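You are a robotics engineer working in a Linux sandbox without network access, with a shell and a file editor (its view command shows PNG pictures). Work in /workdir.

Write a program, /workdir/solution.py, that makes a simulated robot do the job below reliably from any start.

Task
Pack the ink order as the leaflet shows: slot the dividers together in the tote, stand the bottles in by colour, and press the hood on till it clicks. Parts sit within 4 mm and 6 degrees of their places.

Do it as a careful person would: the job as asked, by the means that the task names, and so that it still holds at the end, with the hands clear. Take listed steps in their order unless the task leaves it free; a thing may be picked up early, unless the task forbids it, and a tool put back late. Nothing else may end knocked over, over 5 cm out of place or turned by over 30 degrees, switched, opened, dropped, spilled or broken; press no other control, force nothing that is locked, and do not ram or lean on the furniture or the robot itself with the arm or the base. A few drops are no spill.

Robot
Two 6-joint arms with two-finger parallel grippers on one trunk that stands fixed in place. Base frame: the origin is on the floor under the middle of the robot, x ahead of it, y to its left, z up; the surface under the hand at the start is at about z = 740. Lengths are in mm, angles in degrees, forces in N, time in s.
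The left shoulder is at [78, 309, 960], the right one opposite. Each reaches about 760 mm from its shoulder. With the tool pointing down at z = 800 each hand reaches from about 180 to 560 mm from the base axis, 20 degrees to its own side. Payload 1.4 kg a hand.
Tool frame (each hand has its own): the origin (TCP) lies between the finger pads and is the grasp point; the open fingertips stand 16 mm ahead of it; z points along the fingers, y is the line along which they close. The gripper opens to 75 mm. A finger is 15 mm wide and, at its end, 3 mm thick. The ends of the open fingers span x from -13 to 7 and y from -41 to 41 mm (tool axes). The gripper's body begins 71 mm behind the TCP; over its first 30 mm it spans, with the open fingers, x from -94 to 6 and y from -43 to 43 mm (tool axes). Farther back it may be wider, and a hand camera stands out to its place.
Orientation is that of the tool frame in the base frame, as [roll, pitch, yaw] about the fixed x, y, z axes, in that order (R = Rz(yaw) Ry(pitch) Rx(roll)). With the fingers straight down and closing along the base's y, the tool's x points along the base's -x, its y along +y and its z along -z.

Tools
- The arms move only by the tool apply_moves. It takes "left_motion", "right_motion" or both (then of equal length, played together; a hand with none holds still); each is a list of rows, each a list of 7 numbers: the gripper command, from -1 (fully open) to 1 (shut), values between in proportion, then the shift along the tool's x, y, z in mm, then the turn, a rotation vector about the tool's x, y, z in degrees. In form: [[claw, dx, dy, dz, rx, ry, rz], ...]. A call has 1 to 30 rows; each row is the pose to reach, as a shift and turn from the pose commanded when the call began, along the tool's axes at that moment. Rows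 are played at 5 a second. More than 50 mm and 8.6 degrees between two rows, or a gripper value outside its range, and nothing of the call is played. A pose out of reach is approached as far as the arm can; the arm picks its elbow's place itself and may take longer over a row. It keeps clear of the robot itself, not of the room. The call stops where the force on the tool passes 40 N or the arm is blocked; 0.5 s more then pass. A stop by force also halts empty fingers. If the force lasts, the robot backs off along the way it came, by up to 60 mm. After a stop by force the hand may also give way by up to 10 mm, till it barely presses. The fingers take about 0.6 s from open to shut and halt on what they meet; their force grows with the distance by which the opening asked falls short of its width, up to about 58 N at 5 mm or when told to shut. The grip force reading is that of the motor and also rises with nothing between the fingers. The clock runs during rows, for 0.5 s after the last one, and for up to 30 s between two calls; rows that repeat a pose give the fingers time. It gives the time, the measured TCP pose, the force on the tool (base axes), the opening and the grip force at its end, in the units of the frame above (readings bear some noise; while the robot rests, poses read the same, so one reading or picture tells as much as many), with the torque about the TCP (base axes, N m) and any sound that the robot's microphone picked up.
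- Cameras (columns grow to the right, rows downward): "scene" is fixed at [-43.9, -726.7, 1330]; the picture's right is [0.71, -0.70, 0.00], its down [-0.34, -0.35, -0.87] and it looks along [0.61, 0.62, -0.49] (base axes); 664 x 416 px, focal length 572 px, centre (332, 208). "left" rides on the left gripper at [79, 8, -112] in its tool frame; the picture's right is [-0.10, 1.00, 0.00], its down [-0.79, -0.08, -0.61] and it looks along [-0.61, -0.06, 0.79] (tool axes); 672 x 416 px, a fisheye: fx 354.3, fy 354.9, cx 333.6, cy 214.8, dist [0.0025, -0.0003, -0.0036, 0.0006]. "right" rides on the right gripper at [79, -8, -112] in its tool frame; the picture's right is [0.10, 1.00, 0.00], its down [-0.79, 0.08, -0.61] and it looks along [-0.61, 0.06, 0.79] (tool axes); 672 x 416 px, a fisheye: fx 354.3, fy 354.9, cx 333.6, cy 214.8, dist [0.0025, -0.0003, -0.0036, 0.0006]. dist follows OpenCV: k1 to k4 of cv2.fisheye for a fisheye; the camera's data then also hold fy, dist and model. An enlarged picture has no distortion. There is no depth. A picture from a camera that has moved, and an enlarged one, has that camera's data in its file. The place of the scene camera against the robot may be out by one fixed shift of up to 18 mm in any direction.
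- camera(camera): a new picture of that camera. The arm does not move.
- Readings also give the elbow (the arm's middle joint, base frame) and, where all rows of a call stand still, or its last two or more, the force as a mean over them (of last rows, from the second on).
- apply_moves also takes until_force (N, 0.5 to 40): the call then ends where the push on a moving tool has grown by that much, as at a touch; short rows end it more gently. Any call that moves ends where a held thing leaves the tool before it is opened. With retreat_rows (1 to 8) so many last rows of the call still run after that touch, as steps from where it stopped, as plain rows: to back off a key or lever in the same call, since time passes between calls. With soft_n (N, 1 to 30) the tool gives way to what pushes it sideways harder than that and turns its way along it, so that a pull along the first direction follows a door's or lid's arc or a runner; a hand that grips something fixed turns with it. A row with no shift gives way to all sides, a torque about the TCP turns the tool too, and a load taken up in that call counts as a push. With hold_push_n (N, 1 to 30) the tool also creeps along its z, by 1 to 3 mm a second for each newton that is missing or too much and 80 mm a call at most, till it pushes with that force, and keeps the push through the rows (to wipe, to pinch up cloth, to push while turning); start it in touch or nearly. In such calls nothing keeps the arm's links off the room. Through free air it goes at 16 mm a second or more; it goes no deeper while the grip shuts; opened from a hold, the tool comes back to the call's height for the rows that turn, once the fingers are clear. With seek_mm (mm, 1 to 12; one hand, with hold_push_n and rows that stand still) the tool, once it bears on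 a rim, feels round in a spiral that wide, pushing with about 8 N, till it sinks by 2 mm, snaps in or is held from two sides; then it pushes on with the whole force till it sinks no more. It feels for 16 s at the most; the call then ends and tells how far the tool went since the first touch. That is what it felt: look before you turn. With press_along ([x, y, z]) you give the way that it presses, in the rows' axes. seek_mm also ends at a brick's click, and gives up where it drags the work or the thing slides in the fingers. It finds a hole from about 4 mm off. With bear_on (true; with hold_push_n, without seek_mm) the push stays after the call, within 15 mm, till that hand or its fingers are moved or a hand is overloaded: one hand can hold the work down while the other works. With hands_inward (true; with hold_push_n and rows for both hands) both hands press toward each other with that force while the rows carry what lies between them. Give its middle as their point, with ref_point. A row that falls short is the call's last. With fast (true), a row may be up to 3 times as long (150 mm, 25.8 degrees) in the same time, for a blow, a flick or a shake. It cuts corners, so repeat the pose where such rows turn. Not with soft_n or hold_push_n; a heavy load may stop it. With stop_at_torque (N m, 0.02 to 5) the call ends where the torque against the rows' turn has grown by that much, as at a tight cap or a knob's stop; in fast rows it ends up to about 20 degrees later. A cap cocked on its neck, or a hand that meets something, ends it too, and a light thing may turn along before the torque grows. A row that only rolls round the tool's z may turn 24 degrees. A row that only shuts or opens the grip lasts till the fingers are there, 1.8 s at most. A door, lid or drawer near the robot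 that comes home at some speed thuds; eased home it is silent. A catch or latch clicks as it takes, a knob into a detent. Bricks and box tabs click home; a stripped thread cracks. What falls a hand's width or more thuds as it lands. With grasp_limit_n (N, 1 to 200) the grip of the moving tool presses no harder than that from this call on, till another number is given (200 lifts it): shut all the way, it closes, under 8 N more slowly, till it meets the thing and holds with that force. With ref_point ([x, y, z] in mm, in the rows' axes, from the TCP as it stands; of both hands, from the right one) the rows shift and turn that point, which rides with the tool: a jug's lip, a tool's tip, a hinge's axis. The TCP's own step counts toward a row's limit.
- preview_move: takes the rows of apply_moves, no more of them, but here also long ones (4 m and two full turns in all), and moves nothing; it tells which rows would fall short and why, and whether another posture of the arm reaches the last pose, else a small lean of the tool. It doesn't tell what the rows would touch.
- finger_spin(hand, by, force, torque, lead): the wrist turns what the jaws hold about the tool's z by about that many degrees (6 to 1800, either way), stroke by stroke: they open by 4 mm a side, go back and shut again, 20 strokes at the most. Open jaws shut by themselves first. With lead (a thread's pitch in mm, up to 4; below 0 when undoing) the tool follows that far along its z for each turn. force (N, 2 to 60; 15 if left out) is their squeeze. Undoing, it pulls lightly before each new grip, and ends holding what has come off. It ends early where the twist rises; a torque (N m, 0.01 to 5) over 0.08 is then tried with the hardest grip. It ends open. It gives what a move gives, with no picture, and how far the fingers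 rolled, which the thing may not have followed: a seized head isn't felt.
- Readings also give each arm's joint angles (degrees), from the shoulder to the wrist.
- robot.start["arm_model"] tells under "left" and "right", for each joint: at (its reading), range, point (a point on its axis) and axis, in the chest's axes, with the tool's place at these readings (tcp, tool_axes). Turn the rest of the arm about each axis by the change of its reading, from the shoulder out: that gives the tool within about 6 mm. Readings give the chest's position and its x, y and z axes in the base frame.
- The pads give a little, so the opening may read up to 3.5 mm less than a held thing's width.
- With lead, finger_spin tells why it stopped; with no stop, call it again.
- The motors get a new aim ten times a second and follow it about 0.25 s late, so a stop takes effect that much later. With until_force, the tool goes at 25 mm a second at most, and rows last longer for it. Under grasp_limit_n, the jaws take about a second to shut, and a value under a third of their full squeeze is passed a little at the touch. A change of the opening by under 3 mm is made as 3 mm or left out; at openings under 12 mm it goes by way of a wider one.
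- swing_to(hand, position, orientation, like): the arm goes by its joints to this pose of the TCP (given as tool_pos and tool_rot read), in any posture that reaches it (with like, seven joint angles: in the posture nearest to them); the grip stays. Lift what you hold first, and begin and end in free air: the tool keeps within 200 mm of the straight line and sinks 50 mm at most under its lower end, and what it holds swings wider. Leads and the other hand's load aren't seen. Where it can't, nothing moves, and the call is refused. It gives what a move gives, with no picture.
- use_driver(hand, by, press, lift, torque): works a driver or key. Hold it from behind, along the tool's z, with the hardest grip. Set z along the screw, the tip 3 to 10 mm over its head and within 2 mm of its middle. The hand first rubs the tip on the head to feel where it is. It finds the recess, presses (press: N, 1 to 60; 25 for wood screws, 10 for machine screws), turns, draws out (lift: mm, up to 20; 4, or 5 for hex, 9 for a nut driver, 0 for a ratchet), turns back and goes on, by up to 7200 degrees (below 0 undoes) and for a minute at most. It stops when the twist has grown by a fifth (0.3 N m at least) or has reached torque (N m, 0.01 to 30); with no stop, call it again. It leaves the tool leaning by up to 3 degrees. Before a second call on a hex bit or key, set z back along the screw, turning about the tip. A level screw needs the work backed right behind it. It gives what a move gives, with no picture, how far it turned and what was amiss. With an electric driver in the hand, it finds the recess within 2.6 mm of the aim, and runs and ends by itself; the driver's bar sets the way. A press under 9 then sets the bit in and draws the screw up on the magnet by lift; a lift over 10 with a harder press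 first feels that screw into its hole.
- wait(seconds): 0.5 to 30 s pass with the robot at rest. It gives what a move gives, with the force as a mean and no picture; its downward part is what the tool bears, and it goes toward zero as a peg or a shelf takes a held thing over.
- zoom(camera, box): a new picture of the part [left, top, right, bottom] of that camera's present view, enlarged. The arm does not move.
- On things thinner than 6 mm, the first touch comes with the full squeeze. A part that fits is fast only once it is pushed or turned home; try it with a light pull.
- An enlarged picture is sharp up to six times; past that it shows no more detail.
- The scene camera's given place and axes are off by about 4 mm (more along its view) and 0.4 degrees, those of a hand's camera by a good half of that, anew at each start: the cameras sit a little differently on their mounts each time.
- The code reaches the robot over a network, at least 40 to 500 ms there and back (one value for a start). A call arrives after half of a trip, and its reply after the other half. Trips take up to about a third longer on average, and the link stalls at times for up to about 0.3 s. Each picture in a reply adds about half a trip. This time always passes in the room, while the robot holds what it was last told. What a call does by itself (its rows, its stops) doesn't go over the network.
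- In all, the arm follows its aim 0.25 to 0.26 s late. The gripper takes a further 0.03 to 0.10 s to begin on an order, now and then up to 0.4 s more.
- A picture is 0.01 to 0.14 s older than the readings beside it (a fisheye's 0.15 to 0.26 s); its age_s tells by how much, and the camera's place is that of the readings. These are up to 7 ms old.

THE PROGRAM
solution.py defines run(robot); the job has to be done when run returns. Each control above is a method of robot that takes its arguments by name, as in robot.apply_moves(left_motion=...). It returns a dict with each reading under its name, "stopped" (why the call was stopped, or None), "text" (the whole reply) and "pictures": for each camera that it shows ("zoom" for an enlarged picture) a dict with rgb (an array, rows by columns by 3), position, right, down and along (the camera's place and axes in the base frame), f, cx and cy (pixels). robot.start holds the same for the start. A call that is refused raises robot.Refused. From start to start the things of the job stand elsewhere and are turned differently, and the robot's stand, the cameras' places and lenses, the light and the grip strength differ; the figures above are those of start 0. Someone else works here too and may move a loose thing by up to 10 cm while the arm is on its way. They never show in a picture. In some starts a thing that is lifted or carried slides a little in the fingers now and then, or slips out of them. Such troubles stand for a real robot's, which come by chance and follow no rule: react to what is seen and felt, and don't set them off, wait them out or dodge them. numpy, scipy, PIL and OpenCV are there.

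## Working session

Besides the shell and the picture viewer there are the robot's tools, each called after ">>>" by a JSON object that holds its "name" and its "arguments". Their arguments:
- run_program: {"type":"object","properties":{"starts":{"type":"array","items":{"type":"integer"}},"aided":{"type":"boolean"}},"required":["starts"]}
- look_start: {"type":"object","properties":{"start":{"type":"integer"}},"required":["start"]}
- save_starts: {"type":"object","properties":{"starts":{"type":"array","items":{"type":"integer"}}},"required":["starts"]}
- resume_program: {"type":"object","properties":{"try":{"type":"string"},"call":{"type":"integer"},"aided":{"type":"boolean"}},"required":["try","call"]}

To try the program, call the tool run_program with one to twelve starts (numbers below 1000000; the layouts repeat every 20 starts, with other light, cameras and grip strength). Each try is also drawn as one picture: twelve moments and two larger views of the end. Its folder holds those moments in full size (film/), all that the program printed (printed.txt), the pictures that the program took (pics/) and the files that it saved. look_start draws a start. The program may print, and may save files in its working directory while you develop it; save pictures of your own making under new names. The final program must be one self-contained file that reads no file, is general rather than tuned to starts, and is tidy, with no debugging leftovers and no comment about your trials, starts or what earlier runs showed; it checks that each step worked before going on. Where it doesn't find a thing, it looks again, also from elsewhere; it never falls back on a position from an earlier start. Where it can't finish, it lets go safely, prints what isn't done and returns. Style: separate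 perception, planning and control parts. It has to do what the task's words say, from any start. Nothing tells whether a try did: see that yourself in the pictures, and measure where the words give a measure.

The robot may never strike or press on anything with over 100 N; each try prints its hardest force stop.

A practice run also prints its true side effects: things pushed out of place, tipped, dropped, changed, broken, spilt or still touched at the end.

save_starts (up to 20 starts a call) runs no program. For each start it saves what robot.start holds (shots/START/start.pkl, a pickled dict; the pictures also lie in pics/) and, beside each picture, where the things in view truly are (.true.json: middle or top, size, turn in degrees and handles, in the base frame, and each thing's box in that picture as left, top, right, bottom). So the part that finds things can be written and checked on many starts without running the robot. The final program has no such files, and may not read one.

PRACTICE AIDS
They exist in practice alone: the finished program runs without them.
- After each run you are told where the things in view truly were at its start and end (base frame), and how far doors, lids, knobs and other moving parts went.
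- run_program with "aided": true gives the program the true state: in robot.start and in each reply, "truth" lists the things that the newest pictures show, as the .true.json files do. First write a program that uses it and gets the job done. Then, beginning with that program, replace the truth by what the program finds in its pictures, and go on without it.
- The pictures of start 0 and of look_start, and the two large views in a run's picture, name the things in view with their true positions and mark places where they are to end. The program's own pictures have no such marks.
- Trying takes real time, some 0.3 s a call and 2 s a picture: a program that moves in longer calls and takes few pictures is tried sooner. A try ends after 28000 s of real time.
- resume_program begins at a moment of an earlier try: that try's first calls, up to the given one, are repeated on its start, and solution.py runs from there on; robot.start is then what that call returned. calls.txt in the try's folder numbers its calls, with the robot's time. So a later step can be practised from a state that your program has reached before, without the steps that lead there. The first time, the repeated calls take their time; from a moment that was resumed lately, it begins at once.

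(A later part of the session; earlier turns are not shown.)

```bash
cd /workdir; cat src/70_job*; cat dev/trace.py; cat dev/sum.sh
```

```text
# =============================================================================
# The job.
# =============================================================================

# Places to look from, for the left hand: position beside the tote's foot, heading, lean.
TOTE_VIEW = ([-65, 115, 240], -20, 20)
RACK_VIEW = ([-55, 260, 240], 0, 20)
WATCH = {LONG: ([-160, 130, 200], -35, 45), SHORT: ([-70, 225, 235], -60, 50)}
# The same in the base frame.
PARKED = ([370, 340, 990], 0, 10)
BOTTLE_VIEWS = [([410, 340, 1000], 0, 14), ([520, 340, 985], 0, 22), ([440, 450, 1000], -25, 20),
                ([440, 200, 1000], 15, 20)]
HOVER, ENTRY, THROUGH = 6.0, 7.0, 2.0     # heights at a gate: to aim from, to go to, to count as in
CELLS = {BLACK: [(0, y * PITCH, TOTE_FLOOR) for y in (-1.5, -0.5, 0.5, 1.5)],
         BLUE: [(x * PITCH, y * PITCH, TOTE_FLOOR) for x in (-1, 1) for y in (-0.5, 0.5)],
         RED: [(x * PITCH, y * PITCH, TOTE_FLOOR) for x in (-1, 1) for y in (-1.5, 1.5)]}


class Job:
    def __init__(self, robot):
        calibration = Calibration({side: Linkage(robot.start, side) for side in ("left", "right")})
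        self.left, self.right = (Hand(robot, side, calibration) for side in ("left", "right"))
        self.scene = Scene(calibration, {"left": self.left, "right": self.right})
        self.tote = self.scene.tote

    # ---- moving about ----

    def other(self, hand):
        return self.right if hand is self.left else self.left

    def travel(self, hand, tool, pivot=(0, 0, 0)):
        joints, _ = within_reach(hand, tool, apply(tool, pivot))
        if joints is None:
            raise Failure(f"the {hand.side} hand cannot reach there")
        if np.abs(joints - hand.joints).max() > 2 and hand.follow(free_path(self.scene, hand, joints)):
            raise Failure(f"the {hand.side} hand met something on its way")

    def stand(self, hand, place, origin=(0, 0, 0)):
        """Go to a place given for the left hand; the right one goes to its mirror image."""
        (x, y, z), heading, lean = place
        side = 1 if hand is self.left else -1
        self.travel(hand, pose(np.add(origin, [x, side * y, z]), tool_rotation(side * heading, lean)))

    def stand_by_tote(self, hand, place):
        self.stand(hand, place, self.tote.frame[:3, 3])

    def rise(self, hand, height, pivot=(0, 0, 0)):
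        hand.follow(straight_path(hand, shifted(hand.frame, height * UP), pivot=pivot))

    def steer(self, hand, locate, goal, tolerances, rounds):
        """Creep until the tool is at goal(), which locate() brings up to date.  Tells whether it is."""
        for attempt in range(rounds + 1):
            locate()

            def miss(joints):
                return offset(goal(), hand.tool_at(joints)) / tolerances

            if np.abs(miss(hand.joints)).max() <= 1:
                return True
            if attempt == rounds or not hand.creep(miss):
                return False

    def grasp(self, hand, thing):
        hand.set_opening(0)
        thing.move_to(thing.frame, hand)
        hand.load = thing
        hand.trail.unsettle(0.25)

    def release(self, hand, opening, holder):
        hand.load.move_to(hand.load.frame, holder)
        hand.load = None
        hand.set_opening(opening)
        hand.trail.unsettle(0.25)

    # ---- putting things into the tote ----

    def height_over(self, thing, gate):
        return apply(thing.frame, gate.key)[2] - apply(self.tote.frame @ gate.goal, gate.key)[2]

    def enter(self, hand, locate, gate):
        """Lower the load through a gate.  Tells whether it went in.

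        Only the shoulder moves on the way in, so the place where the load will cross the
        gate's level is known beforehand; the other joints set that place while it hovers.
        """
        load, patience, pushes = hand.load, 0, 0
        for _ in range(24):
            rider, target = load.place @ pose(gate.key), self.tote.frame @ gate.goal @ pose(gate.key)
            level, height = target[2, 3], self.height_over(load, gate)

            def miss(joints):
                errors = offset(target, hand.tool_at(hand.lowered(joints, rider, level)) @ rider)
                errors[2] = (hand.tool_at(joints) @ rider)[2, 3] - level - HOVER
                return errors / gate.tolerances

            def lower(to):
                hand.step(hand.lowered(hand.joints, rider, level + to) - hand.joints, touching=height < 2 or to < 0)

            aligned = np.abs(np.delete(miss(hand.joints), 2)).max() <= 1 + 0.1 * patience
            if height < -THROUGH:
                return True
            if height < 2 and (pushes >= 2 or not pushes and not aligned):
                lower(HOVER + 2)
                patience, pushes = 0, 0
            elif height < 2 or aligned and height < 3 * HOVER or patience >= 6 or not hand.creep(miss):
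                lower(-ENTRY)
                pushes += 1
            else:
                patience, pushes = patience + 1, 0
            locate()
        return False

    def feel_through(self, hand, locate, gate):
        """Lead the load along a gate's way; the soft wrist lets it slide along what it meets."""
        tools = [self.tote.frame @ frame @ inverse(hand.load.place) for frame in gate.way]
        hand.follow(straight_path(hand, *tools, step=2.5), touching=True)
        locate()
        return self.height_over(hand.load, gate) < -THROUGH

    def hover(self, hand, gate, height):
        """Carry the load to some height over a gate."""
        self.travel(hand, shifted(self.tote.frame @ gate.goal, height * UP) @ inverse(hand.load.place),
                    apply(hand.load.place, gate.key))

    def insert(self, hand, locate, gates):
        """Pass the load through its gates, beginning anew where one is missed."""
        for _ in range(4):
            locate()
            if all((self.feel_through if gate.way else self.enter)(hand, locate, gate) for gate in gates):
                return
            start = shifted(self.tote.frame @ gates[0].goal, 2 * HOVER * UP)
            hand.follow(straight_path(hand, start @ inverse(hand.load.place)), touching=True)
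        raise Failure(f"the {hand.load.name} did not go in")

    def sink(self, hand, locate, goal, level_at):
        """Take the load down to a pose, in line with it from some height on.  Tells whether it is there."""
        for overshoot in (3, 7, 12):
            frame = self.tote.frame @ goal
            height = min(level_at, hand.load.frame[2, 3] - frame[2, 3])
            tools = [shifted(frame, h * UP) @ inverse(hand.load.place) for h in (height, -overshoot)]
            hand.follow(straight_path(hand, *tools, step=4.0), touching=True)
            if self.seated(locate(), goal):
                return True
        return False

    def seated(self, frame, seat):
        errors = offset(self.tote.frame @ seat, frame)
        return np.abs(errors[:2]).max() < 4 and errors[2] < 2 and np.abs(errors[3:5]).max() < 3.5

    # ---- finding things ----

    def survey(self):
        scene = self.scene
        self.travel(self.right, pose([470, -130, 980], tool_rotation(25, 20)))
        view = self.right.look()
        scene.fix_on_fingers(self.right, view)
        scene.fix_on_tote(self.right, view)
        self.survey_bottles()
        self.stand_by_tote(self.right, WATCH[LONG])
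        scene.fix_on_tote(self.right, self.right.look())
        self.stand_by_tote(self.left, TOTE_VIEW)
        view = self.left.look()
        scene.fix_on_fingers(self.left, view)
        scene.fix_on_tote(self.left, view)
        self.stand_by_tote(self.left, RACK_VIEW)
        if not scene.find_rack(self.left, self.left.look()):
            raise Failure("the rack was not found")
        self.stand(self.left, ([480, 450, 980], 15, 20))
        if not scene.find_hood(self.left, self.left.look()):
            raise Failure("the hood was not found")

    def survey_bottles(self):
        for place in BOTTLE_VIEWS:
            self.stand(self.right, place)
            view = self.right.look()
            self.scene.fix_on_tote(self.right, view)
            self.scene.find_bottles(self.right, view)
            if sum(thing.colour in CELLS for thing in self.scene.things) == 12:
                return

    def watch(self, watcher, thing, guesses=None):
        """Measure a thing against the tote, both in one picture."""
        points = np.vstack([apply(t.frame, t.body.corners) for t in (self.tote, thing)])
        view = watcher.look(points)
        if not (self.scene.fix_on_tote(watcher, view)
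                and self.scene.measure(watcher, view, thing, [3, 3, 3, 1.5, 1.5, 1.5], 0.25, guesses, 0 if guesses else 4)):
            raise Failure(f"the {thing.name} could not be seen at the tote")
        return thing.frame

    # ---- dividers ----

    def take_divider(self, divider, plan):
        hand, scene = plan.hand, self.scene
        divider.move_to(plan.source, scene.rack)

        def locate():
            if not scene.measure(hand, hand.look(), scene.rack, [2, 2, 1, 0.3, 0.3, 1]):
                raise Failure("the rack was not found")

        def above(height):
            return lambda: shifted(divider.frame @ plan.grip, height * UP)

        hand.claw = 1 - 2 * DIVIDER_OPENING / FULL_OPENING
        self.travel(hand, above(55)())
        self.steer(hand, locate, above(34), [4, 2, 4, 2, 2, 2], 3)
        self.steer(hand, locate, above(0), [2.5, 1.5, 2.5, 1.2, 1.5, 1.2], 3)
        self.grasp(hand, divider)
        self.rise(hand, 35)

    def set_divider(self, divider, plan, seat, length):
        hand, watcher = plan.hand, self.other(plan.hand)
        if (self.tote.frame @ seat)[:3, 0] @ plan.goal[:3, 0] < 0:
            seat = seat @ upright([0, 0, 0], 180)
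        _, _, height, roll, _, _ = offset(self.tote.frame @ seat, plan.goal)
        gates = divider_gates(seat, length, roll)

        def locate():
            return self.watch(watcher, divider)

        self.hover(hand, gates[0], 3 * HOVER)
        self.scene.fix_on_tote(hand, hand.look())
        self.stand_by_tote(watcher, WATCH[length])
        self.insert(hand, locate, gates)
        if height < 40:
            self.sink(hand, locate, shifted(seat, height * UP), TOTE_RIM - TOTE_FLOOR - 20 - height)
        if abs(roll) > 5:
            self.right_up(hand, seat)
        else:
            self.release(hand, DIVIDER_OPENING, self.tote)
        self.rise(hand, max(45 - height, 30))
        self.settle(divider, watcher, seat, length)

    def right_up(self, hand, seat):
        """Let a leaning divider go, and push it upright with the finger that it leans on."""
        across = (self.tote.frame @ seat)[:3, 1]
        gap = across @ ((self.tote.frame @ seat)[:3, 3] - hand.frame[:3, 3])
        self.release(hand, 12, self.tote)
        hand.follow(straight_path(hand, shifted(hand.frame, (gap + 4.5 * np.sign(gap)) * across), step=2.0), touching=True)

    def settle(self, divider, watcher, seat, length):
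        """See that a divider stands on the tote's floor; push it down if it does not."""
        for _ in range(4):
            guesses = [shifted(self.tote.frame @ seat, height * UP) for height in range(0, 50, 9)]
            if self.seated(self.watch(watcher, divider, guesses + [divider.frame]), seat):
                divider.place = seat
                return
            raised = np.sign(divider.frame[2, 0]) * (abs(divider.frame[2, 0]) > 0.03)
            along = 68 * raised or (20 if length == LONG else 0)
            top = [along, 0, DIVIDER_HEIGHT]
            self.press(apply(divider.frame, top), apply(self.tote.frame @ seat, top) - 5 * UP)
            self.stand(self.other(watcher), PARKED)
            self.stand_by_tote(watcher, WATCH[length])
        raise Failure(f"the {divider.name} does not stand on the tote's floor")

    def press(self, point, end):
        """Set shut fingertips on a point and move them to another."""
        hand, tool = plan_press(self.scene, point)
        self.stand(self.other(hand), PARKED)
        hand.claw = 1.0
        self.travel(hand, shifted(tool, 25 * UP))
        self.steer(hand, lambda: self.scene.fix_on_tote(hand, hand.look()), lambda: shifted(tool, 8 * UP),
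                   [2, 1.5, 3, 3, 3, 3], 3)
        hand.follow(straight_path(hand, tool, shifted(tool, end - point), step=3.0), touching=True)
        self.rise(hand, 40)

    def pack_divider(self, seat, length):
        waiting = [d for d in self.scene.dividers if d.holder is self.scene.rack and d.body is DIVIDERS[length]]
        plan = plan_divider(self.scene, waiting, seat, length)
        if plan.hand is None:
            raise Failure(f"no way was found to put a {waiting[0].name} in")
        if plan.hand is self.right:
            self.stand(self.left, ([330, 480, 1000], 20, 10))
        else:
            self.stand_by_tote(self.right, WATCH[length])
        self.take_divider(plan.thing, plan)
        self.set_divider(plan.thing, plan, seat, length)

    # ---- bottles ----

    def take_bottle(self, bottle, plan):
        hand, scene = plan.hand, self.scene

        def locate():
            if not scene.measure(hand, hand.look(), bottle, [3, 3, 1, 0.3, 0.3, 0.1], 0.35):
                raise Failure(f"the {bottle.name} was not where it had been")

        def above(height):
            return lambda: pose(bottle.frame[:3, 3] + height * UP, plan.source[:3, :3]) @ plan.grip

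        bottle.move_to(plan.source)
        hand.claw = 1 - 2 * BOTTLE_OPENING / FULL_OPENING
        self.travel(hand, above(45)())
        self.steer(hand, locate, above(40), [9, 9, 12, 4, 4, 4], 2)
        hand.follow(straight_path(hand, above(28)(), above(0)()))
        self.steer(hand, locate, above(0), [3, 2.5, 2.5, 2, 2.5, 4], 3)
        self.grasp(hand, bottle)
        self.rise(hand, BOTTLE_HEIGHT + 15, bottle.place[:3, 3])

    def see_held(self, hand):
        """Measure the load and the tote in the hand's own picture."""
        view = hand.look()
        self.scene.fix_on_tote(hand, view)
        if hand.opening < 10:
            raise Failure(f"the {hand.load.name} has slipped out")
        self.scene.measure(hand, view, hand.load, [1.5, 1.5, 1.5, 1, 1, 0.1], 0.3)
        return hand.load.frame

    def set_bottle(self, bottle, plan, cell):
        hand = plan.hand
        seat = upright(cell, yaw_of(inverse(self.tote.frame) @ plan.goal))
        gates = bottle_gates(seat)
        self.hover(hand, gates[0], 42)
        self.insert(hand, lambda: self.see_held(hand), gates)
        if not self.sink(hand, lambda: self.see_held(hand), seat, 55):
            raise Failure(f"the {bottle.name} did not go down in its cell")
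        self.release(hand, BOTTLE_OPENING - 4, self.tote)
        bottle.place = seat
        self.rise(hand, 45)

    def stand_bottle(self, bottle, plan):
        """Set a bottle down on the table."""
        hand = plan.hand
        self.travel(hand, shifted(plan.goal, 30 * UP) @ inverse(bottle.place), bottle.place[:3, 3])
        self.see_held(hand)
        hand.follow(straight_path(hand, shifted(plan.goal, -4 * UP) @ inverse(bottle.place), step=3.0), touching=True)
        self.release(hand, BOTTLE_OPENING, None)
        bottle.move_to(pose([*bottle.frame[:2, 3], TABLE]))
        self.rise(hand, 45)

    def pack_bottles(self, colour):
        cells = list(CELLS[colour])
        while cells:
            plan, cell = plan_bottle(self.scene, self.scene.loose_bottles([colour]), cells)
            if plan.hand is None:
                raise Failure(f"no way was found to put a {COLOUR_NAMES[colour]} bottle in")
            self.stand(self.other(plan.hand), PARKED)
            self.take_bottle(plan.thing, plan)
            if cell is None:
                self.stand_bottle(plan.thing, plan)
            else:
                self.set_bottle(plan.thing, plan, cell)
                cells.remove(cell)

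    def do(self):
        self.survey()
        for x in (PITCH / 2, -PITCH / 2):
            self.pack_divider(upright([x, 0, TOTE_FLOOR], -90), LONG)
        for y in (-PITCH, 0, PITCH):
            self.pack_divider(upright([0, y, TOTE_FLOOR]), SHORT)
        self.stand(self.left, PARKED)
        self.survey_bottles()
        for colour in CELLS:
            self.pack_bottles(colour)


def run(robot):
    try:
        Job(robot).do()
    except Failure as failure:
        print("Not finished:", failure)


# ---------------- development layer ----------------
import time as _time, traceback as _tb, pickle as _pk
np.set_printoptions(precision=1, suppress=True, linewidth=200)
_S = dict(view=None, n=0, pic=0, t=0, truth=None, calls=0)
_LOG = open("log.txt", "w")
def _p(*a):
    print(*a, file=_LOG, flush=True)
def _f(v, d=1):
    return "[" + " ".join(f"{x:.{d}f}" for x in np.ravel(v)) + "]"
def _pz(T):
    return _f(np.r_[T[:3, 3], turn_of(T)])
def _overlay(view, placed, tag):
    im = view.rgb[:, :, ::-1]
    if _S.get("oview") is not view:
        _S["oview"], _S["oim"] = view, np.clip(255 * (im / np.percentile(im, 98)) ** 0.8, 0, 255).astype(np.uint8).copy()
        cv2.putText(_S["oim"], str(_S["pic"]), (3, 18), 0, .6, (0, 255, 255), 1, cv2.LINE_AA)
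    im = _S["oim"]
    e = EdgeSet(view, placed, 0, 1.5, 4.0); sup = e.support(placed[0][1])
    for p, q in zip(e.pixels, sup):
        cv2.circle(im, tuple(int(round(x)) for x in p * 8), 9, (0, 255, 0) if q > .25 else (0, 0, 255), -1, cv2.LINE_AA, 3)
    cv2.imwrite(f"o{_S['pic']:03d}.jpg", im, [cv2.IMWRITE_JPEG_QUALITY, 88])
def _wrap(owner, name):
    def deco(fn):
        old = owner[name] if isinstance(owner, dict) else getattr(owner, name)
        new = lambda *a, **k: fn(old, *a, **k)
        if isinstance(owner, dict): owner[name] = new
        else: setattr(owner, name, new)
    return deco
_EV = []
_NAMES = {id(HOOD): "hood", **{id(b): "div" for b in DIVIDERS.values()}, **{id(b): "bottle" for b in BOTTLES.values()}}
@_wrap(globals(), "find_body")
def _(old, view, body, expected, spread, others=(), *a, **k):
    t = _time.process_time(); fit = old(view, body, expected, spread, others, *a, **k)
    _p(f"      fit {_NAMES.get(id(body), 'tote' if body.radius > 150 else 'rack')} s{fit.support:.2f} n{fit.points} d{_f(offset(expected, fit.frame))} {_time.process_time() - t:.1f}s")
    _overlay(view, [(body, fit.frame), *others], "")
    return fit
@_wrap(Hand, "look")
def _(old, self, *a, **k):
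    view = old(self, *a, **k); _S["pic"] += 1; _S["calls"] += 1
    _EV.append(("look", self.side, _S["t"], self.joints))
    _p(f"    look {self.side} pic{_S['pic']} f{view.focal[0]:.0f}")
    return view
@_wrap(Hand, "_take")
def _(old, self, reply):
    old(self, reply); _S["t"] = reply.get("t", 0); _S["calls"] += 1
@_wrap(Hand, "_play")
def _(old, self, aims, **k):
    before = self.joints; stopped = old(self, aims, **k)
    _EV.append(("play", self.side, _S["t"], before, np.array(aims), self.joints, self.reply[self.side + "_joint angles"], self.force, stopped, self.load and self.load.name))
    snd = [l for l in self.reply["text"].split("\n") if "sound" in l.lower() or "heard" in l.lower() or "reach" in l.lower()]
    _p(f"    play {self.side} c{_S['calls']} t{_S['t']:.0f} n{len(aims)} dq{_f(self.joints - before, 2)} lag{_f(aims[-1] - self.joints, 2)} b{self.joints[2] - self.linkage.zero[2]:.0f} z{self.frame[2, 3] - TABLE:.1f} F{_f(self.force, 0)} w{self.opening:.1f}", stopped or "", *snd)
    return stopped
@_wrap(Hand, "step")
def _(old, self, change, *a, **k):
    before = self.joints; r = old(self, change, *a, **k)
    _EV.append(("step", self.side, change, self.joints - before, a, k, self.joints[2] - self.linkage.zero[2], self.load and self.load.name))
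    _p(f"   step want{_f(change, 2)} got{_f(self.joints - before, 2)}")
    return r
@_wrap(Job, "enter")
def _(old, self, hand, locate, gate):
    def show():
        t = self.tote.frame @ gate.goal @ pose(gate.key); rider = hand.load.place @ pose(gate.key)
        e = offset(t, hand.tool_at(hand.lowered(hand.joints, rider, t[2, 3])) @ rider); e[2] = (hand.frame @ rider)[2, 3] - t[2, 3]
        _p(f"  gate{_f(gate.key, 0)} land{_f(e)}")
    def loc():
        r = locate(); show(); return r
    show(); r = old(self, hand, loc, gate); _p("  enter", r)
    return r
@_wrap(Job, "feel_through")
def _(old, self, hand, locate, gate):
    r = old(self, hand, locate, gate); _p("  feel", r, _f(offset(self.tote.frame @ gate.goal @ pose(gate.key), hand.load.frame @ pose(gate.key)))); return r
@_wrap(Job, "seated")
def _(old, self, frame, seat):
    r = old(self, frame, seat); _p("  seated", r, _f(offset(self.tote.frame @ seat, frame))); return r
@_wrap(Job, "steer")
def _(old, self, hand, locate, goal, *a, **k):
    r = old(self, hand, locate, goal, *a, **k)
    _p(f"  steer {r} left{_f(offset(hand.frame, goal()))}")
    return r
def _plan(r):
    return f"{r.thing.name} {r.hand.side} g{r.grip[0, 3]:.0f} lean{angle_between(r.grip[:3, 2], -UP):.0f} cost{r.cost:.0f} from{_f(r.source[:2, 3], 0)} to{_f(r.goal[:3, 3], 0)} tilt{angle_between(r.goal[:3, 2], UP):.0f}" if r.hand else "none"
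@_wrap(globals(), "plan_divider")
def _(old, *a, **k):
    r = old(*a, **k); _p(" plan", _plan(r)); return r
@_wrap(globals(), "plan_bottle")
def _(old, *a, **k):
    r = old(*a, **k); _p(" plan", _plan(r[0]), r[1]); return r
@_wrap(Scene, "find_bottles")
def _(old, self, *a, **k):
    r = old(self, *a, **k); _p("  bottles", *[b.name[:3] + _f(b.frame[:2, 3], 0) for b in self.loose_bottles()], len(self.loose_bottles())); return r
def _step(name):
    @_wrap(Job, name)
    def _(old, self, *a, **k):
        _p(f"== {name}", *[getattr(x, "name", x) for x in a if isinstance(x, (int, str, Thing))], f"call {_S['calls']} t {_S['t']:.0f}")
        r = old(self, *a, **k)
        for x in a:
            if isinstance(x, Thing): _p(f"== {name} done: {x.name} in tote frame", _pz(inverse(self.tote.frame) @ x.frame), "base", _f(x.frame[:3, 3]))
        return r
for _n in ("survey", "take_divider", "set_divider", "take_bottle", "set_bottle", "stand_bottle", "press", "right_up"):
    _step(_n)
_run = run
def run(robot):
    try:
        _run(robot)
    except Exception:
        _p(_tb.format_exc()); print(_tb.format_exc()[-600:])
    _pk.dump(_EV, open("ev.pkl", "wb"))
    print("calls", _S["calls"], "t", _S["t"], "cpu", round(_time.process_time()))
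#!/bin/bash
# sum.sh NNN : one line per start
for d in /workdir/runs/$1_start*; do echo "$(basename $d) picks $(grep -c '^== take_.* call' $d/log.txt) presses $(grep -c '^== press' $d/log.txt) feelF $(grep -c 'feel False' $d/log.txt) enterF $(grep -c 'enter False' $d/log.txt) seatF $(grep -c 'seated False' $d/log.txt) steerF $(grep -c 'steer False' $d/log.txt) | $(grep -v '^calls' $d/printed.txt | head -3 | tr '\n' ' ' | cut -c1-150) $(grep '^calls' $d/printed.txt)"; grep -n "stopped" $d/log.txt | sed 's/dq.*\] b/b/' | cut -c1-170; done
```

View /workdir/start0/pics/000_scene.png

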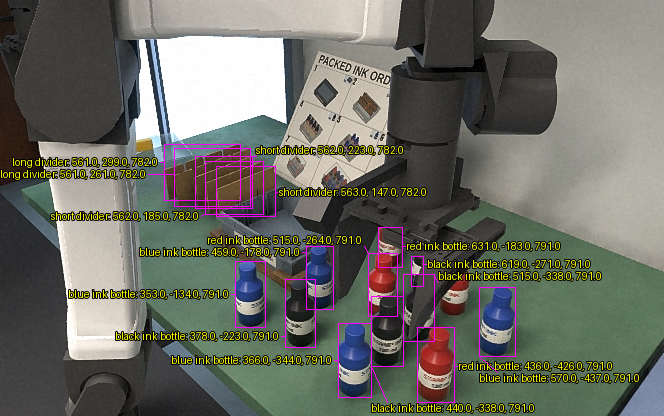

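```bash
cd /workdir; ls runs | tail -30; ls runs/017_start3; cat runs/017_start3/printed.txt; cat dev/ov.py; cat tmp/lw.py; ls shots | head -30; ls shots/0; cat shots/0/pics/*scene*true* | head -c 3000
```

```text
008_start15
008_start16
008_start17
008_start18
008_start19
009_start17
009_start2
009_start9
010_start2
010_start9
011_start2
012_start1
012_start14
012_start2
012_start5
013_start1
013_start14
013_start2
014_start1
014_start14
014_start2
015_start1
015_start2
015_start7
016_start19
016_start5
017_start0
017_start13
017_start3
017_start9
calls.txt
ev.pkl
film
film.png
log.txt
o001.jpg
o002.jpg
o003.jpg
o004.jpg
o005.jpg
o006.jpg
o007.jpg
o008.jpg
o009.jpg
o010.jpg
o011.jpg
o012.jpg
o013.jpg
o014.jpg
o015.jpg
o016.jpg
o017.jpg
o018.jpg
o019.jpg
o020.jpg
o021.jpg
o022.jpg
o023.jpg
o024.jpg
o025.jpg
o026.jpg
o027.jpg
o028.jpg
o029.jpg
o030.jpg
o031.jpg
o032.jpg
o033.jpg
o034.jpg
o035.jpg
o036.jpg
o037.jpg
o038.jpg
o039.jpg
o040.jpg
o041.jpg
o042.jpg
o043.jpg
o044.jpg
o045.jpg
o046.jpg
o047.jpg
o048.jpg
o049.jpg
o050.jpg
o051.jpg
o052.jpg
o053.jpg
o054.jpg
o055.jpg
o056.jpg
o057.jpg
o058.jpg
o059.jpg
o060.jpg
o061.jpg
o062.jpg
o063.jpg
o064.jpg
o065.jpg
o066.jpg
o067.jpg
o068.jpg
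o069.jpg
o070.jpg
o071.jpg
o072.jpg
o073.jpg
o074.jpg
o075.jpg
o076.jpg
o077.jpg
o078.jpg
o079.jpg
o080.jpg
o081.jpg
o082.jpg
o083.jpg
o084.jpg
o085.jpg
o086.jpg
o087.jpg
o088.jpg
o089.jpg
o090.jpg
o091.jpg
o092.jpg
o093.jpg
o094.jpg
o095.jpg
o096.jpg
o097.jpg
o098.jpg
o099.jpg
o100.jpg
o101.jpg
o102.jpg
o103.jpg
o104.jpg
o105.jpg
o106.jpg
o107.jpg
o108.jpg
o109.jpg
o110.jpg
o111.jpg
o112.jpg
o113.jpg
o114.jpg
o115.jpg
o116.jpg
o117.jpg
o118.jpg
o119.jpg
o120.jpg
o121.jpg
o122.jpg
o123.jpg
o124.jpg
o125.jpg
o126.jpg
o127.jpg
o128.jpg
o129.jpg
o130.jpg
o131.jpg
o132.jpg
o133.jpg
o134.jpg
o135.jpg
o136.jpg
o137.jpg
o138.jpg
o139.jpg
o140.jpg
o141.jpg
o142.jpg
o143.jpg
o144.jpg
o145.jpg
o146.jpg
o147.jpg
o148.jpg
o149.jpg
o150.jpg
o151.jpg
o152.jpg
o153.jpg
o154.jpg
o155.jpg
o156.jpg
o157.jpg
o158.jpg
o159.jpg
o160.jpg
o161.jpg
o162.jpg
o163.jpg
o164.jpg
o165.jpg
o166.jpg
o167.jpg
o168.jpg
o169.jpg
o170.jpg
o171.jpg
o172.jpg
o173.jpg
o174.jpg
o175.jpg
o176.jpg
o177.jpg
o178.jpg
o179.jpg
o180.jpg
o181.jpg
o182.jpg
o183.jpg
o184.jpg
o185.jpg
o186.jpg
o187.jpg
o188.jpg
o189.jpg
o190.jpg
o191.jpg
o192.jpg
o193.jpg
o194.jpg
o195.jpg
o196.jpg
o197.jpg
o198.jpg
o199.jpg
o200.jpg
o201.jpg
o202.jpg
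pics
printed.txt
solution.py
calls 466 t 788.1 cpu 91
import sys,cv2,glob,numpy as np
# ov.py run cols scale idx... : montage of overlay pictures (prefix r for raw)
d='/workdir/runs/'+sys.argv[1];cols=int(sys.argv[2]);s=float(sys.argv[3]);ims=[]
zs=sorted(glob.glob(d+'/pics/*_zoom.png'),key=lambda f:int(f.split('/')[-1].split('_')[0]))
for a in sys.argv[4:]:
    im=None if a[0]=='r' else cv2.imread(f'{d}/o{int(a):03d}.jpg')
    if im is None:
        i=int(a.lstrip('r'));im=cv2.imread(zs[i-1]).astype(np.float32);im=np.clip(255*(im/np.percentile(im,98))**.8,0,255).astype(np.uint8);cv2.putText(im,str(i),(3,18),0,.6,(0,255,255),1)
    ims.append(cv2.resize(im,(int(672*s),int(672*s)),interpolation=cv2.INTER_AREA))
while len(ims)%cols: ims.append(ims[0]*0)
cv2.imwrite('/workdir/tmp/a.png',np.vstack([np.hstack(ims[i:i+cols]) for i in range(0,len(ims),cols)]))
import sys;sys.path.insert(0,'/workdir/dev');sys.path.insert(0,'/workdir/tmp')
from t10 import *
LAY={**pickle.load(open('/workdir/tmp/lay0.pkl','rb')),**pickle.load(open('/workdir/tmp/lay1.pkl','rb'))}
COL=dict(black=BLACK,blue=BLUE,red=RED)
def world(s,bottles=True):
    r,C,H,sc=setup(s);l=LAY[s];t=np.array(l['tote'])
    C.state[24:26]=[585.5 if s==19 else 534.5,round((t[1]+10)/50)*50-10 if s!=14 else 36]
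    sc.rack=sc.add(Thing('rack',RACK,RACK_HULL,l['rack']))
    for n,p in zip(RACK_LENGTHS,RACK_PLACES): sc.dividers.append(sc.add(Thing('div',DIVIDERS[n],DIVIDERS[n],p,sc.rack)))
    sc.hood=sc.add(Thing('hood',HOOD,HOOD_HULL,l['hood']))
    for c,xy in l['bottles']+l.get('extra',[]) if bottles else []: sc.add(Thing(c,BOTTLES[COL[c]],BOTTLE_HULL,pose([*xy,740]),colour=COL[c]))
    for k,h in H.items(): h._set(pose([300,400 if k=='left' else -400,1050],tool_rotation(0,0)))
    return C,H,sc
0
1
10
11
12
13
14
15
16
17
18
19
2
3
4
5
6
7
8
9
pics
start.pkl
{"time_s": 0.0, "things": [{"name": "short divider", "centre": [563.0, 147.0, 782.0], "size": [147.0, 3.0, 72.0], "yaw": 1.0, "tilt": 0, "foot_top_z": [746.0, 818.0], "box": [216, 166, 275, 216]}, {"name": "short divider", "centre": [562.0, 185.0, 782.0], "size": [147.0, 3.0, 72.0], "yaw": 1.0, "tilt": 0, "foot_top_z": [746.0, 818.0], "box": [205, 161, 263, 214]}, {"name": "short divider", "centre": [562.0, 223.0, 782.0], "size": [147.0, 3.0, 72.0], "yaw": 1.0, "tilt": 0, "foot_top_z": [746.0, 818.0], "box": [195, 156, 252, 208]}, {"name": "long divider", "centre": [561.0, 261.0, 782.0], "size": [197.0, 3.0, 72.0], "yaw": 1.0, "tilt": 0, "foot_top_z": [746.0, 818.0], "box": [174, 148, 250, 206]}, {"name": "long divider", "centre": [561.0, 299.0, 782.0], "size": [197.0, 3.0, 72.0], "yaw": 1.0, "tilt": 0, "foot_top_z": [746.0, 818.0], "box": [164, 144, 240, 200]}, {"name": "red ink bottle", "centre": [515.0, -264.0, 791.0], "size": [43.0, 43.0, 102.0], "yaw": -90.0, "tilt": 0, "foot_top_z": [740.0, 842.0], "box": [368, 253, 397, 316]}, {"name": "blue ink bottle", "centre": [353.0, -134.0, 791.0], "size": [43.0, 43.0, 102.0], "yaw": -54.0, "tilt": 0, "foot_top_z": [740.0, 842.0], "box": [235, 261, 265, 327]}, {"name": "blue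 ink bottle", "centre": [366.0, -344.0, 791.0], "size": [43.0, 43.0, 102.0], "yaw": -42.0, "tilt": 0, "foot_top_z": [740.0, 842.0], "box": [338, 323, 371, 397]}, {"name": "red ink bottle", "centre": [631.0, -183.0, 791.0], "size": [43.0, 43.0, 102.0], "yaw": 4.0, "tilt": 0, "foot_top_z": [740.0, 842.0], "box": [378, 227, 402, 267]}, {"name": "black ink bottle", "centre": [378.0, -223.0, 791.0], "size": [43.0, 43.0, 102.0], "yaw": -15.0, "tilt": 0, "foot_top_z": [740.0, 842.0], "box": [285, 279, 315, 347]}, {"name": "black ink bottle", "centre": [515.0, -338.0, 791.0], "size": [43.0, 43.0, 102.0], "yaw": 25.0, "tilt": 0, "foot_top_z": [740.0, 842.0], "box": [403, 274, 434, 341]}, {"name": "black ink bottle", "centre": [440.0, -338.0, 791.0], "size": [43.0, 43.0, 102.0], "yaw": 48.0, "tilt": 0, "foot_top_z": [740.0, 842.0], "box": [371, 296, 403, 366]}, {"name": "black ink bottle", "centre": [619.0, -271.0, 791.0], "size": [43.0, 43.0, 102.0], "yaw": 86.0, "tilt": 0, "foot_top_z": [740.0, 842.0], "box": [411, 256, 423, 286]}, {"name": "red ink bottle", "centre": [436.0, -426.0, 791.0], "size": [43.0, 43.0, 102.0], "yaw": 61.0, "tilt": 0, "foot_top_z": [740.0, 842.0], "box": [417, 327, 454, 402]}, {"name": "blue ink bottle", "centre": [570.0, -437.0, 791.0], "size": [43.0, 43.0, 102.0], "yaw": 141.0, "tilt": 0, "foot_top_z": [740.0, 842.0], "box": [479, 287, 515, 356]}, {"name": "blue ink bottle", "centre": [459.0, -178.0, 791.0], "size": [43.0, 43.0, 102.0], "yaw": 128.0, "tilt": 0, "foot_top_z": [740.0, 842.0], "box": [306, 246, 333, 309]}]}
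```

View /workdir/runs/017_start3/film.png

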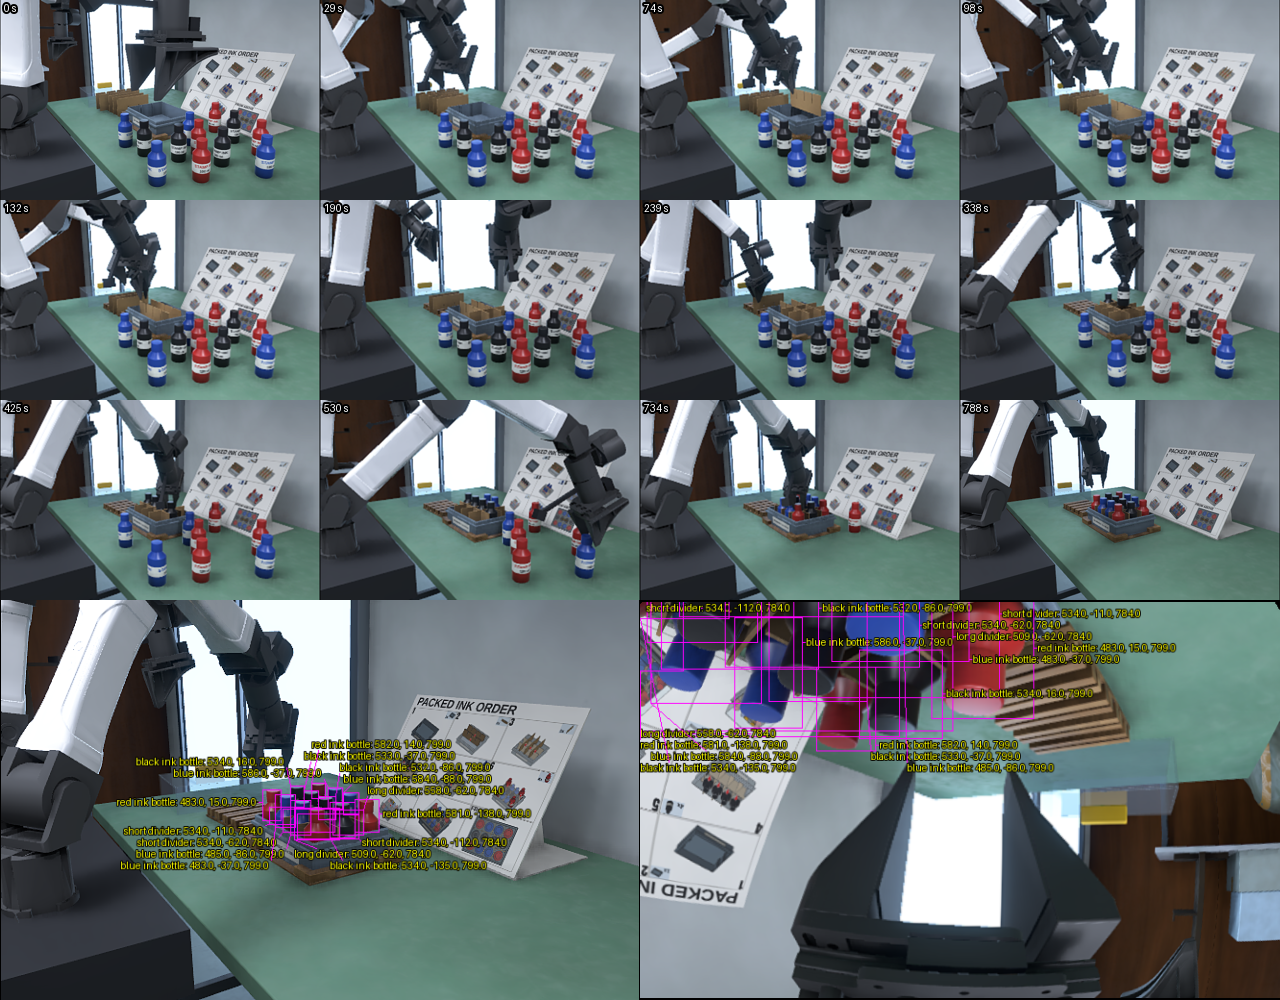

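```bash
cd /workdir; head -40 runs/017_start3/log.txt | cut -c1-170; ls tmp | head -100
```

```text
== survey call 2 t 0
    play right c3 t6 n28 dq[63.47 26.56 -29.72 -16.27 -1.78 38.92] lag[0.43 0.60 -0.53 -0.28 -0.20 0.25] b52 z237.9 F[0 -0 -0] w74.9 
    look right pic1 f301
      fit tote s0.67 n1161 d[-0.3 -19.1 9.9 1.3 -1.7 1.8] 0.5s
    play right c5 t11 n16 dq[-28.99 -17.66 18.33 3.27 -1.30 -4.55] lag[-0.25 -0.79 0.40 0.27 -0.19 -0.21] b70 z260.0 F[0 -0 -1] w74.9 
    look right pic2 f301
      fit tote s0.51 n1137 d[-1.2 -1.2 -4.5 0.2 1.5 0.6] 0.1s
      fit bottle s0.76 n120 d[1.6 -0.4 -0.2 -0.1 -0.2 -0.0] 0.0s
      fit bottle s0.78 n128 d[-1.9 1.5 0.4 -0.1 -0.1 0.1] 0.0s
      fit bottle s0.73 n131 d[3.7 1.0 -0.4 -0.3 -0.8 0.1] 0.0s
      fit bottle s0.70 n129 d[-0.6 0.2 -0.4 -0.4 -0.7 0.1] 0.0s
      fit bottle s0.57 n138 d[1.5 1.1 -0.1 -0.2 -0.3 0.2] 0.0s
      fit bottle s0.65 n154 d[1.2 -1.9 -0.1 -0.2 -0.2 -0.1] 0.0s
      fit bottle s0.70 n133 d[2.4 -0.9 -0.5 -0.2 -0.2 0.0] 0.0s
      fit bottle s0.75 n121 d[2.2 -1.5 -0.4 -0.1 -0.2 -0.0] 0.0s
      fit bottle s0.80 n130 d[0.6 -1.2 -0.1 -0.1 0.0 -0.1] 0.0s
      fit bottle s0.72 n82 d[-1.5 -1.7 0.2 -0.1 -0.0 -0.1] 0.0s
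      fit bottle s0.69 n47 d[0.4 1.1 0.8 -0.0 0.1 0.1] 0.0s
      fit bottle s0.20 n158 d[-1.2 -0.9 0.3 -0.0 0.0 -0.1] 0.0s
      fit bottle s0.19 n103 d[-2.9 2.3 -0.7 0.0 -0.0 0.1] 0.0s
      fit bottle s0.19 n151 d[0.1 0.7 -1.3 -0.0 -0.1 0.1] 0.0s
      fit bottle s0.17 n130 d[0.1 1.9 -1.4 0.1 -0.0 0.1] 0.0s
      fit bottle s0.25 n122 d[0.2 -1.2 -0.6 -0.1 -0.1 -0.1] 0.0s
      fit bottle s0.15 n75 d[-3.4 0.1 -1.8 0.1 0.0 -0.1] 0.0s
      fit bottle s0.36 n63 d[4.3 -1.3 -0.3 0.0 0.1 -0.1] 0.0s
      fit bottle s0.18 n131 d[-0.5 1.5 0.6 -0.1 0.0 0.1] 0.0s
  bottles blu[530 -240] blu[582 -495] blu[348 -155] bla[371 -240] red[429 -431] red[509 -314] bla[438 -317] bla[526 -398] bla[665 -297] red[667 -406] blu[328 -391] 11
    play right c7 t15 n10 dq[1.72 19.66 -21.83 -4.66 0.12 4.17] lag[0.33 0.73 -0.59 -0.45 0.39 0.43] b48 z243.7 F[-3 0 -2] w74.9 
    look right pic3 f301
      fit tote s0.63 n568 d[-8.1 -14.4 0.5 -1.4 -1.2 -0.6] 0.5s
      fit bottle s0.73 n161 d[2.1 -1.9 -1.2 -0.2 -0.1 -0.1] 0.0s
      fit bottle s0.71 n135 d[0.0 -0.1 -1.0 -0.1 -0.3 -0.0] 0.0s
      fit bottle s0.69 n129 d[1.2 -1.8 -1.1 -0.0 -0.1 -0.1] 0.0s
      fit bottle s0.56 n117 d[2.9 0.5 -0.8 -0.1 -0.2 0.1] 0.0s
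      fit bottle s0.44 n106 d[-0.9 -1.4 -1.1 -0.1 -0.2 -0.2] 0.0s
      fit bottle s0.75 n122 d[2.0 -1.5 -2.2 0.2 -0.1 -0.1] 0.0s
      fit bottle s0.72 n159 d[2.1 0.4 -2.2 0.0 -0.1 0.1] 0.0s
      fit bottle s0.71 n150 d[6.1 0.7 -2.5 0.0 -0.1 0.0] 0.0s
      fit bottle s0.67 n73 d[1.4 -1.2 -1.1 -0.1 -0.1 -0.1] 0.0s
      fit bottle s0.21 n107 d[1.4 3.6 0.5 0.1 -0.0 0.3] 0.0s
X.pkl
a.png
b.png
b0.py
b1.py
b2.py
ba.py
cal.py
cal2.py
cal3.py
cal4.py
data.pkl
ex0.pkl
ex1.pkl
f1.py
f2.py
f3.py
fits0.pkl
fits1.pkl
fr.py
fr2.py
g.py
hoods.pkl
k.py
k2.py
l0.txt
l1.txt
lay.py
lay0.pkl
lay1.pkl
lw.py
m0.png
m1.png
m2.png
m3.png
mont.py
o0
o1
t1.py
t10.py
t11.py
t12.py
t13.py
t2.py
t3.py
t4.py
t5.py
t6.py
t7.py
t8.py
t9.py
tr.py
```

```bash
cd /workdir; for s in 0 3 9 13; do grep -B1 "fit hood" runs/017_start$s/log.txt | head -4; done; python dev/ov.py 017_start3 2 1 r8 8; cat tmp/t10.py; ls runs/008_start10/pics | head -30
```

```text
    look left pic7 f301
      fit hood s0.65 n453 d[4.0 -0.3 -0.6 0.7 0.7 -17.5] 0.2s
    look left pic7 f301
      fit hood s0.55 n430 d[4.0 2.7 2.1 1.1 0.1 -3.5] 0.1s
    look left pic9 f301
      fit hood s0.63 n437 d[5.2 1.9 -0.9 0.6 0.4 1.4] 0.1s
    look left pic7 f301
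      fit hood s0.50 n452 d[5.6 3.0 -1.6 1.5 0.5 -5.4] 0.4s
import sys;sys.path.insert(0,'dev');sys.path.insert(0,'tmp')
from dl import *
class R: pass
def setup(s):
    r=R();r.start=start_of(s);C=Calibration({a:Linkage(r.start,a) for a in('left','right')});H={a:Hand(r,a,C) for a in('left','right')};return r,C,H,Scene(C,H)
def at(H,rec):
    side,v,rep,G=rec;H[side]._take(rep);H[side]._set(v.camera@inverse(H[side].mount));return H[side],v
def desc(t): return None if t is None else f'g{t.grip[0,3]:.0f} l{angle_between(t.grip[:3,2],-UP):.0f} c{t.cost:.0f}'
if __name__=='__main__':
  for s in range(int(sys.argv[1]),20,2):
    r,C,H,sc=setup(s);S=survey(s);t=time.time();home=H['right'].read
    ok=[sc.fix_on_tote(*at(H,S[2])),sc.fix_on_tote(*at(H,S[7]))];H['right']._set(home)
    ok+=[sc.fix_on_tote(*at(H,S[5])),sc.fix_on_tote(*at(H,S[2])),sc.find_rack(*at(H,S[1])),sc.find_hood(*at(H,S[0]))]
    out=[]
    for i,goal in ((3,upright([25,0,7.6],-90)),(4,upright([-25,0,7.6],-90)),(0,upright([0,-50,7.6])),(1,upright([0,0,7.6])),(2,upright([0,50,7.6]))):
        d=sc.dividers[i];G=sc.tote.frame@goal
        out.append(desc(plan_transfer(sc,H['left'],d,alike(d.frame,(0,180)),alike(G,(0,180)),divider_grips(RACK_LENGTHS[i]),16,(30,65 if i>2 else 82))));d.move_to(G,sc.tote)
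    out.append(desc(plan_transfer(sc,H['left'],sc.hood,alike(sc.hood.frame,(0,180)),alike(sc.tote.frame@upright([0,0,49],-90),(0,180)),hood_grips(),30,(30,68))))
    print(s,np.array(ok,int),C.state[24:].round(),sc.rack.frame[:3,3].round(),sc.hood.frame[:3,3].round(),'|',*out,'%.1fs'%(time.time()-t),sep=' ',flush=True)
000_left.json
000_left.png
000_right.json
000_right.png
000_scene.json
000_scene.png
003_zoom.json
003_zoom.png
006_zoom.json
006_zoom.png
008_zoom.json
008_zoom.png
009_zoom.json
009_zoom.png
011_zoom.json
011_zoom.png
014_zoom.json
014_zoom.png
018_zoom.json
018_zoom.png
020_zoom.json
020_zoom.png
022_zoom.json
022_zoom.png
025_zoom.json
025_zoom.png
```

```bash
cd /workdir; python dev/ov.py 017_start0 2 1 r7 7; cp tmp/a.png tmp/b.png; python dev/ov.py 017_start3 2 1 r7 7; python -c "
import cv2,numpy as np
cv2.imwrite('tmp/a.png',np.vstack([cv2.imread('tmp/b.png')[80:600],cv2.imread('tmp/a.png')[80:600]]))"
```

```text
(no output)
```

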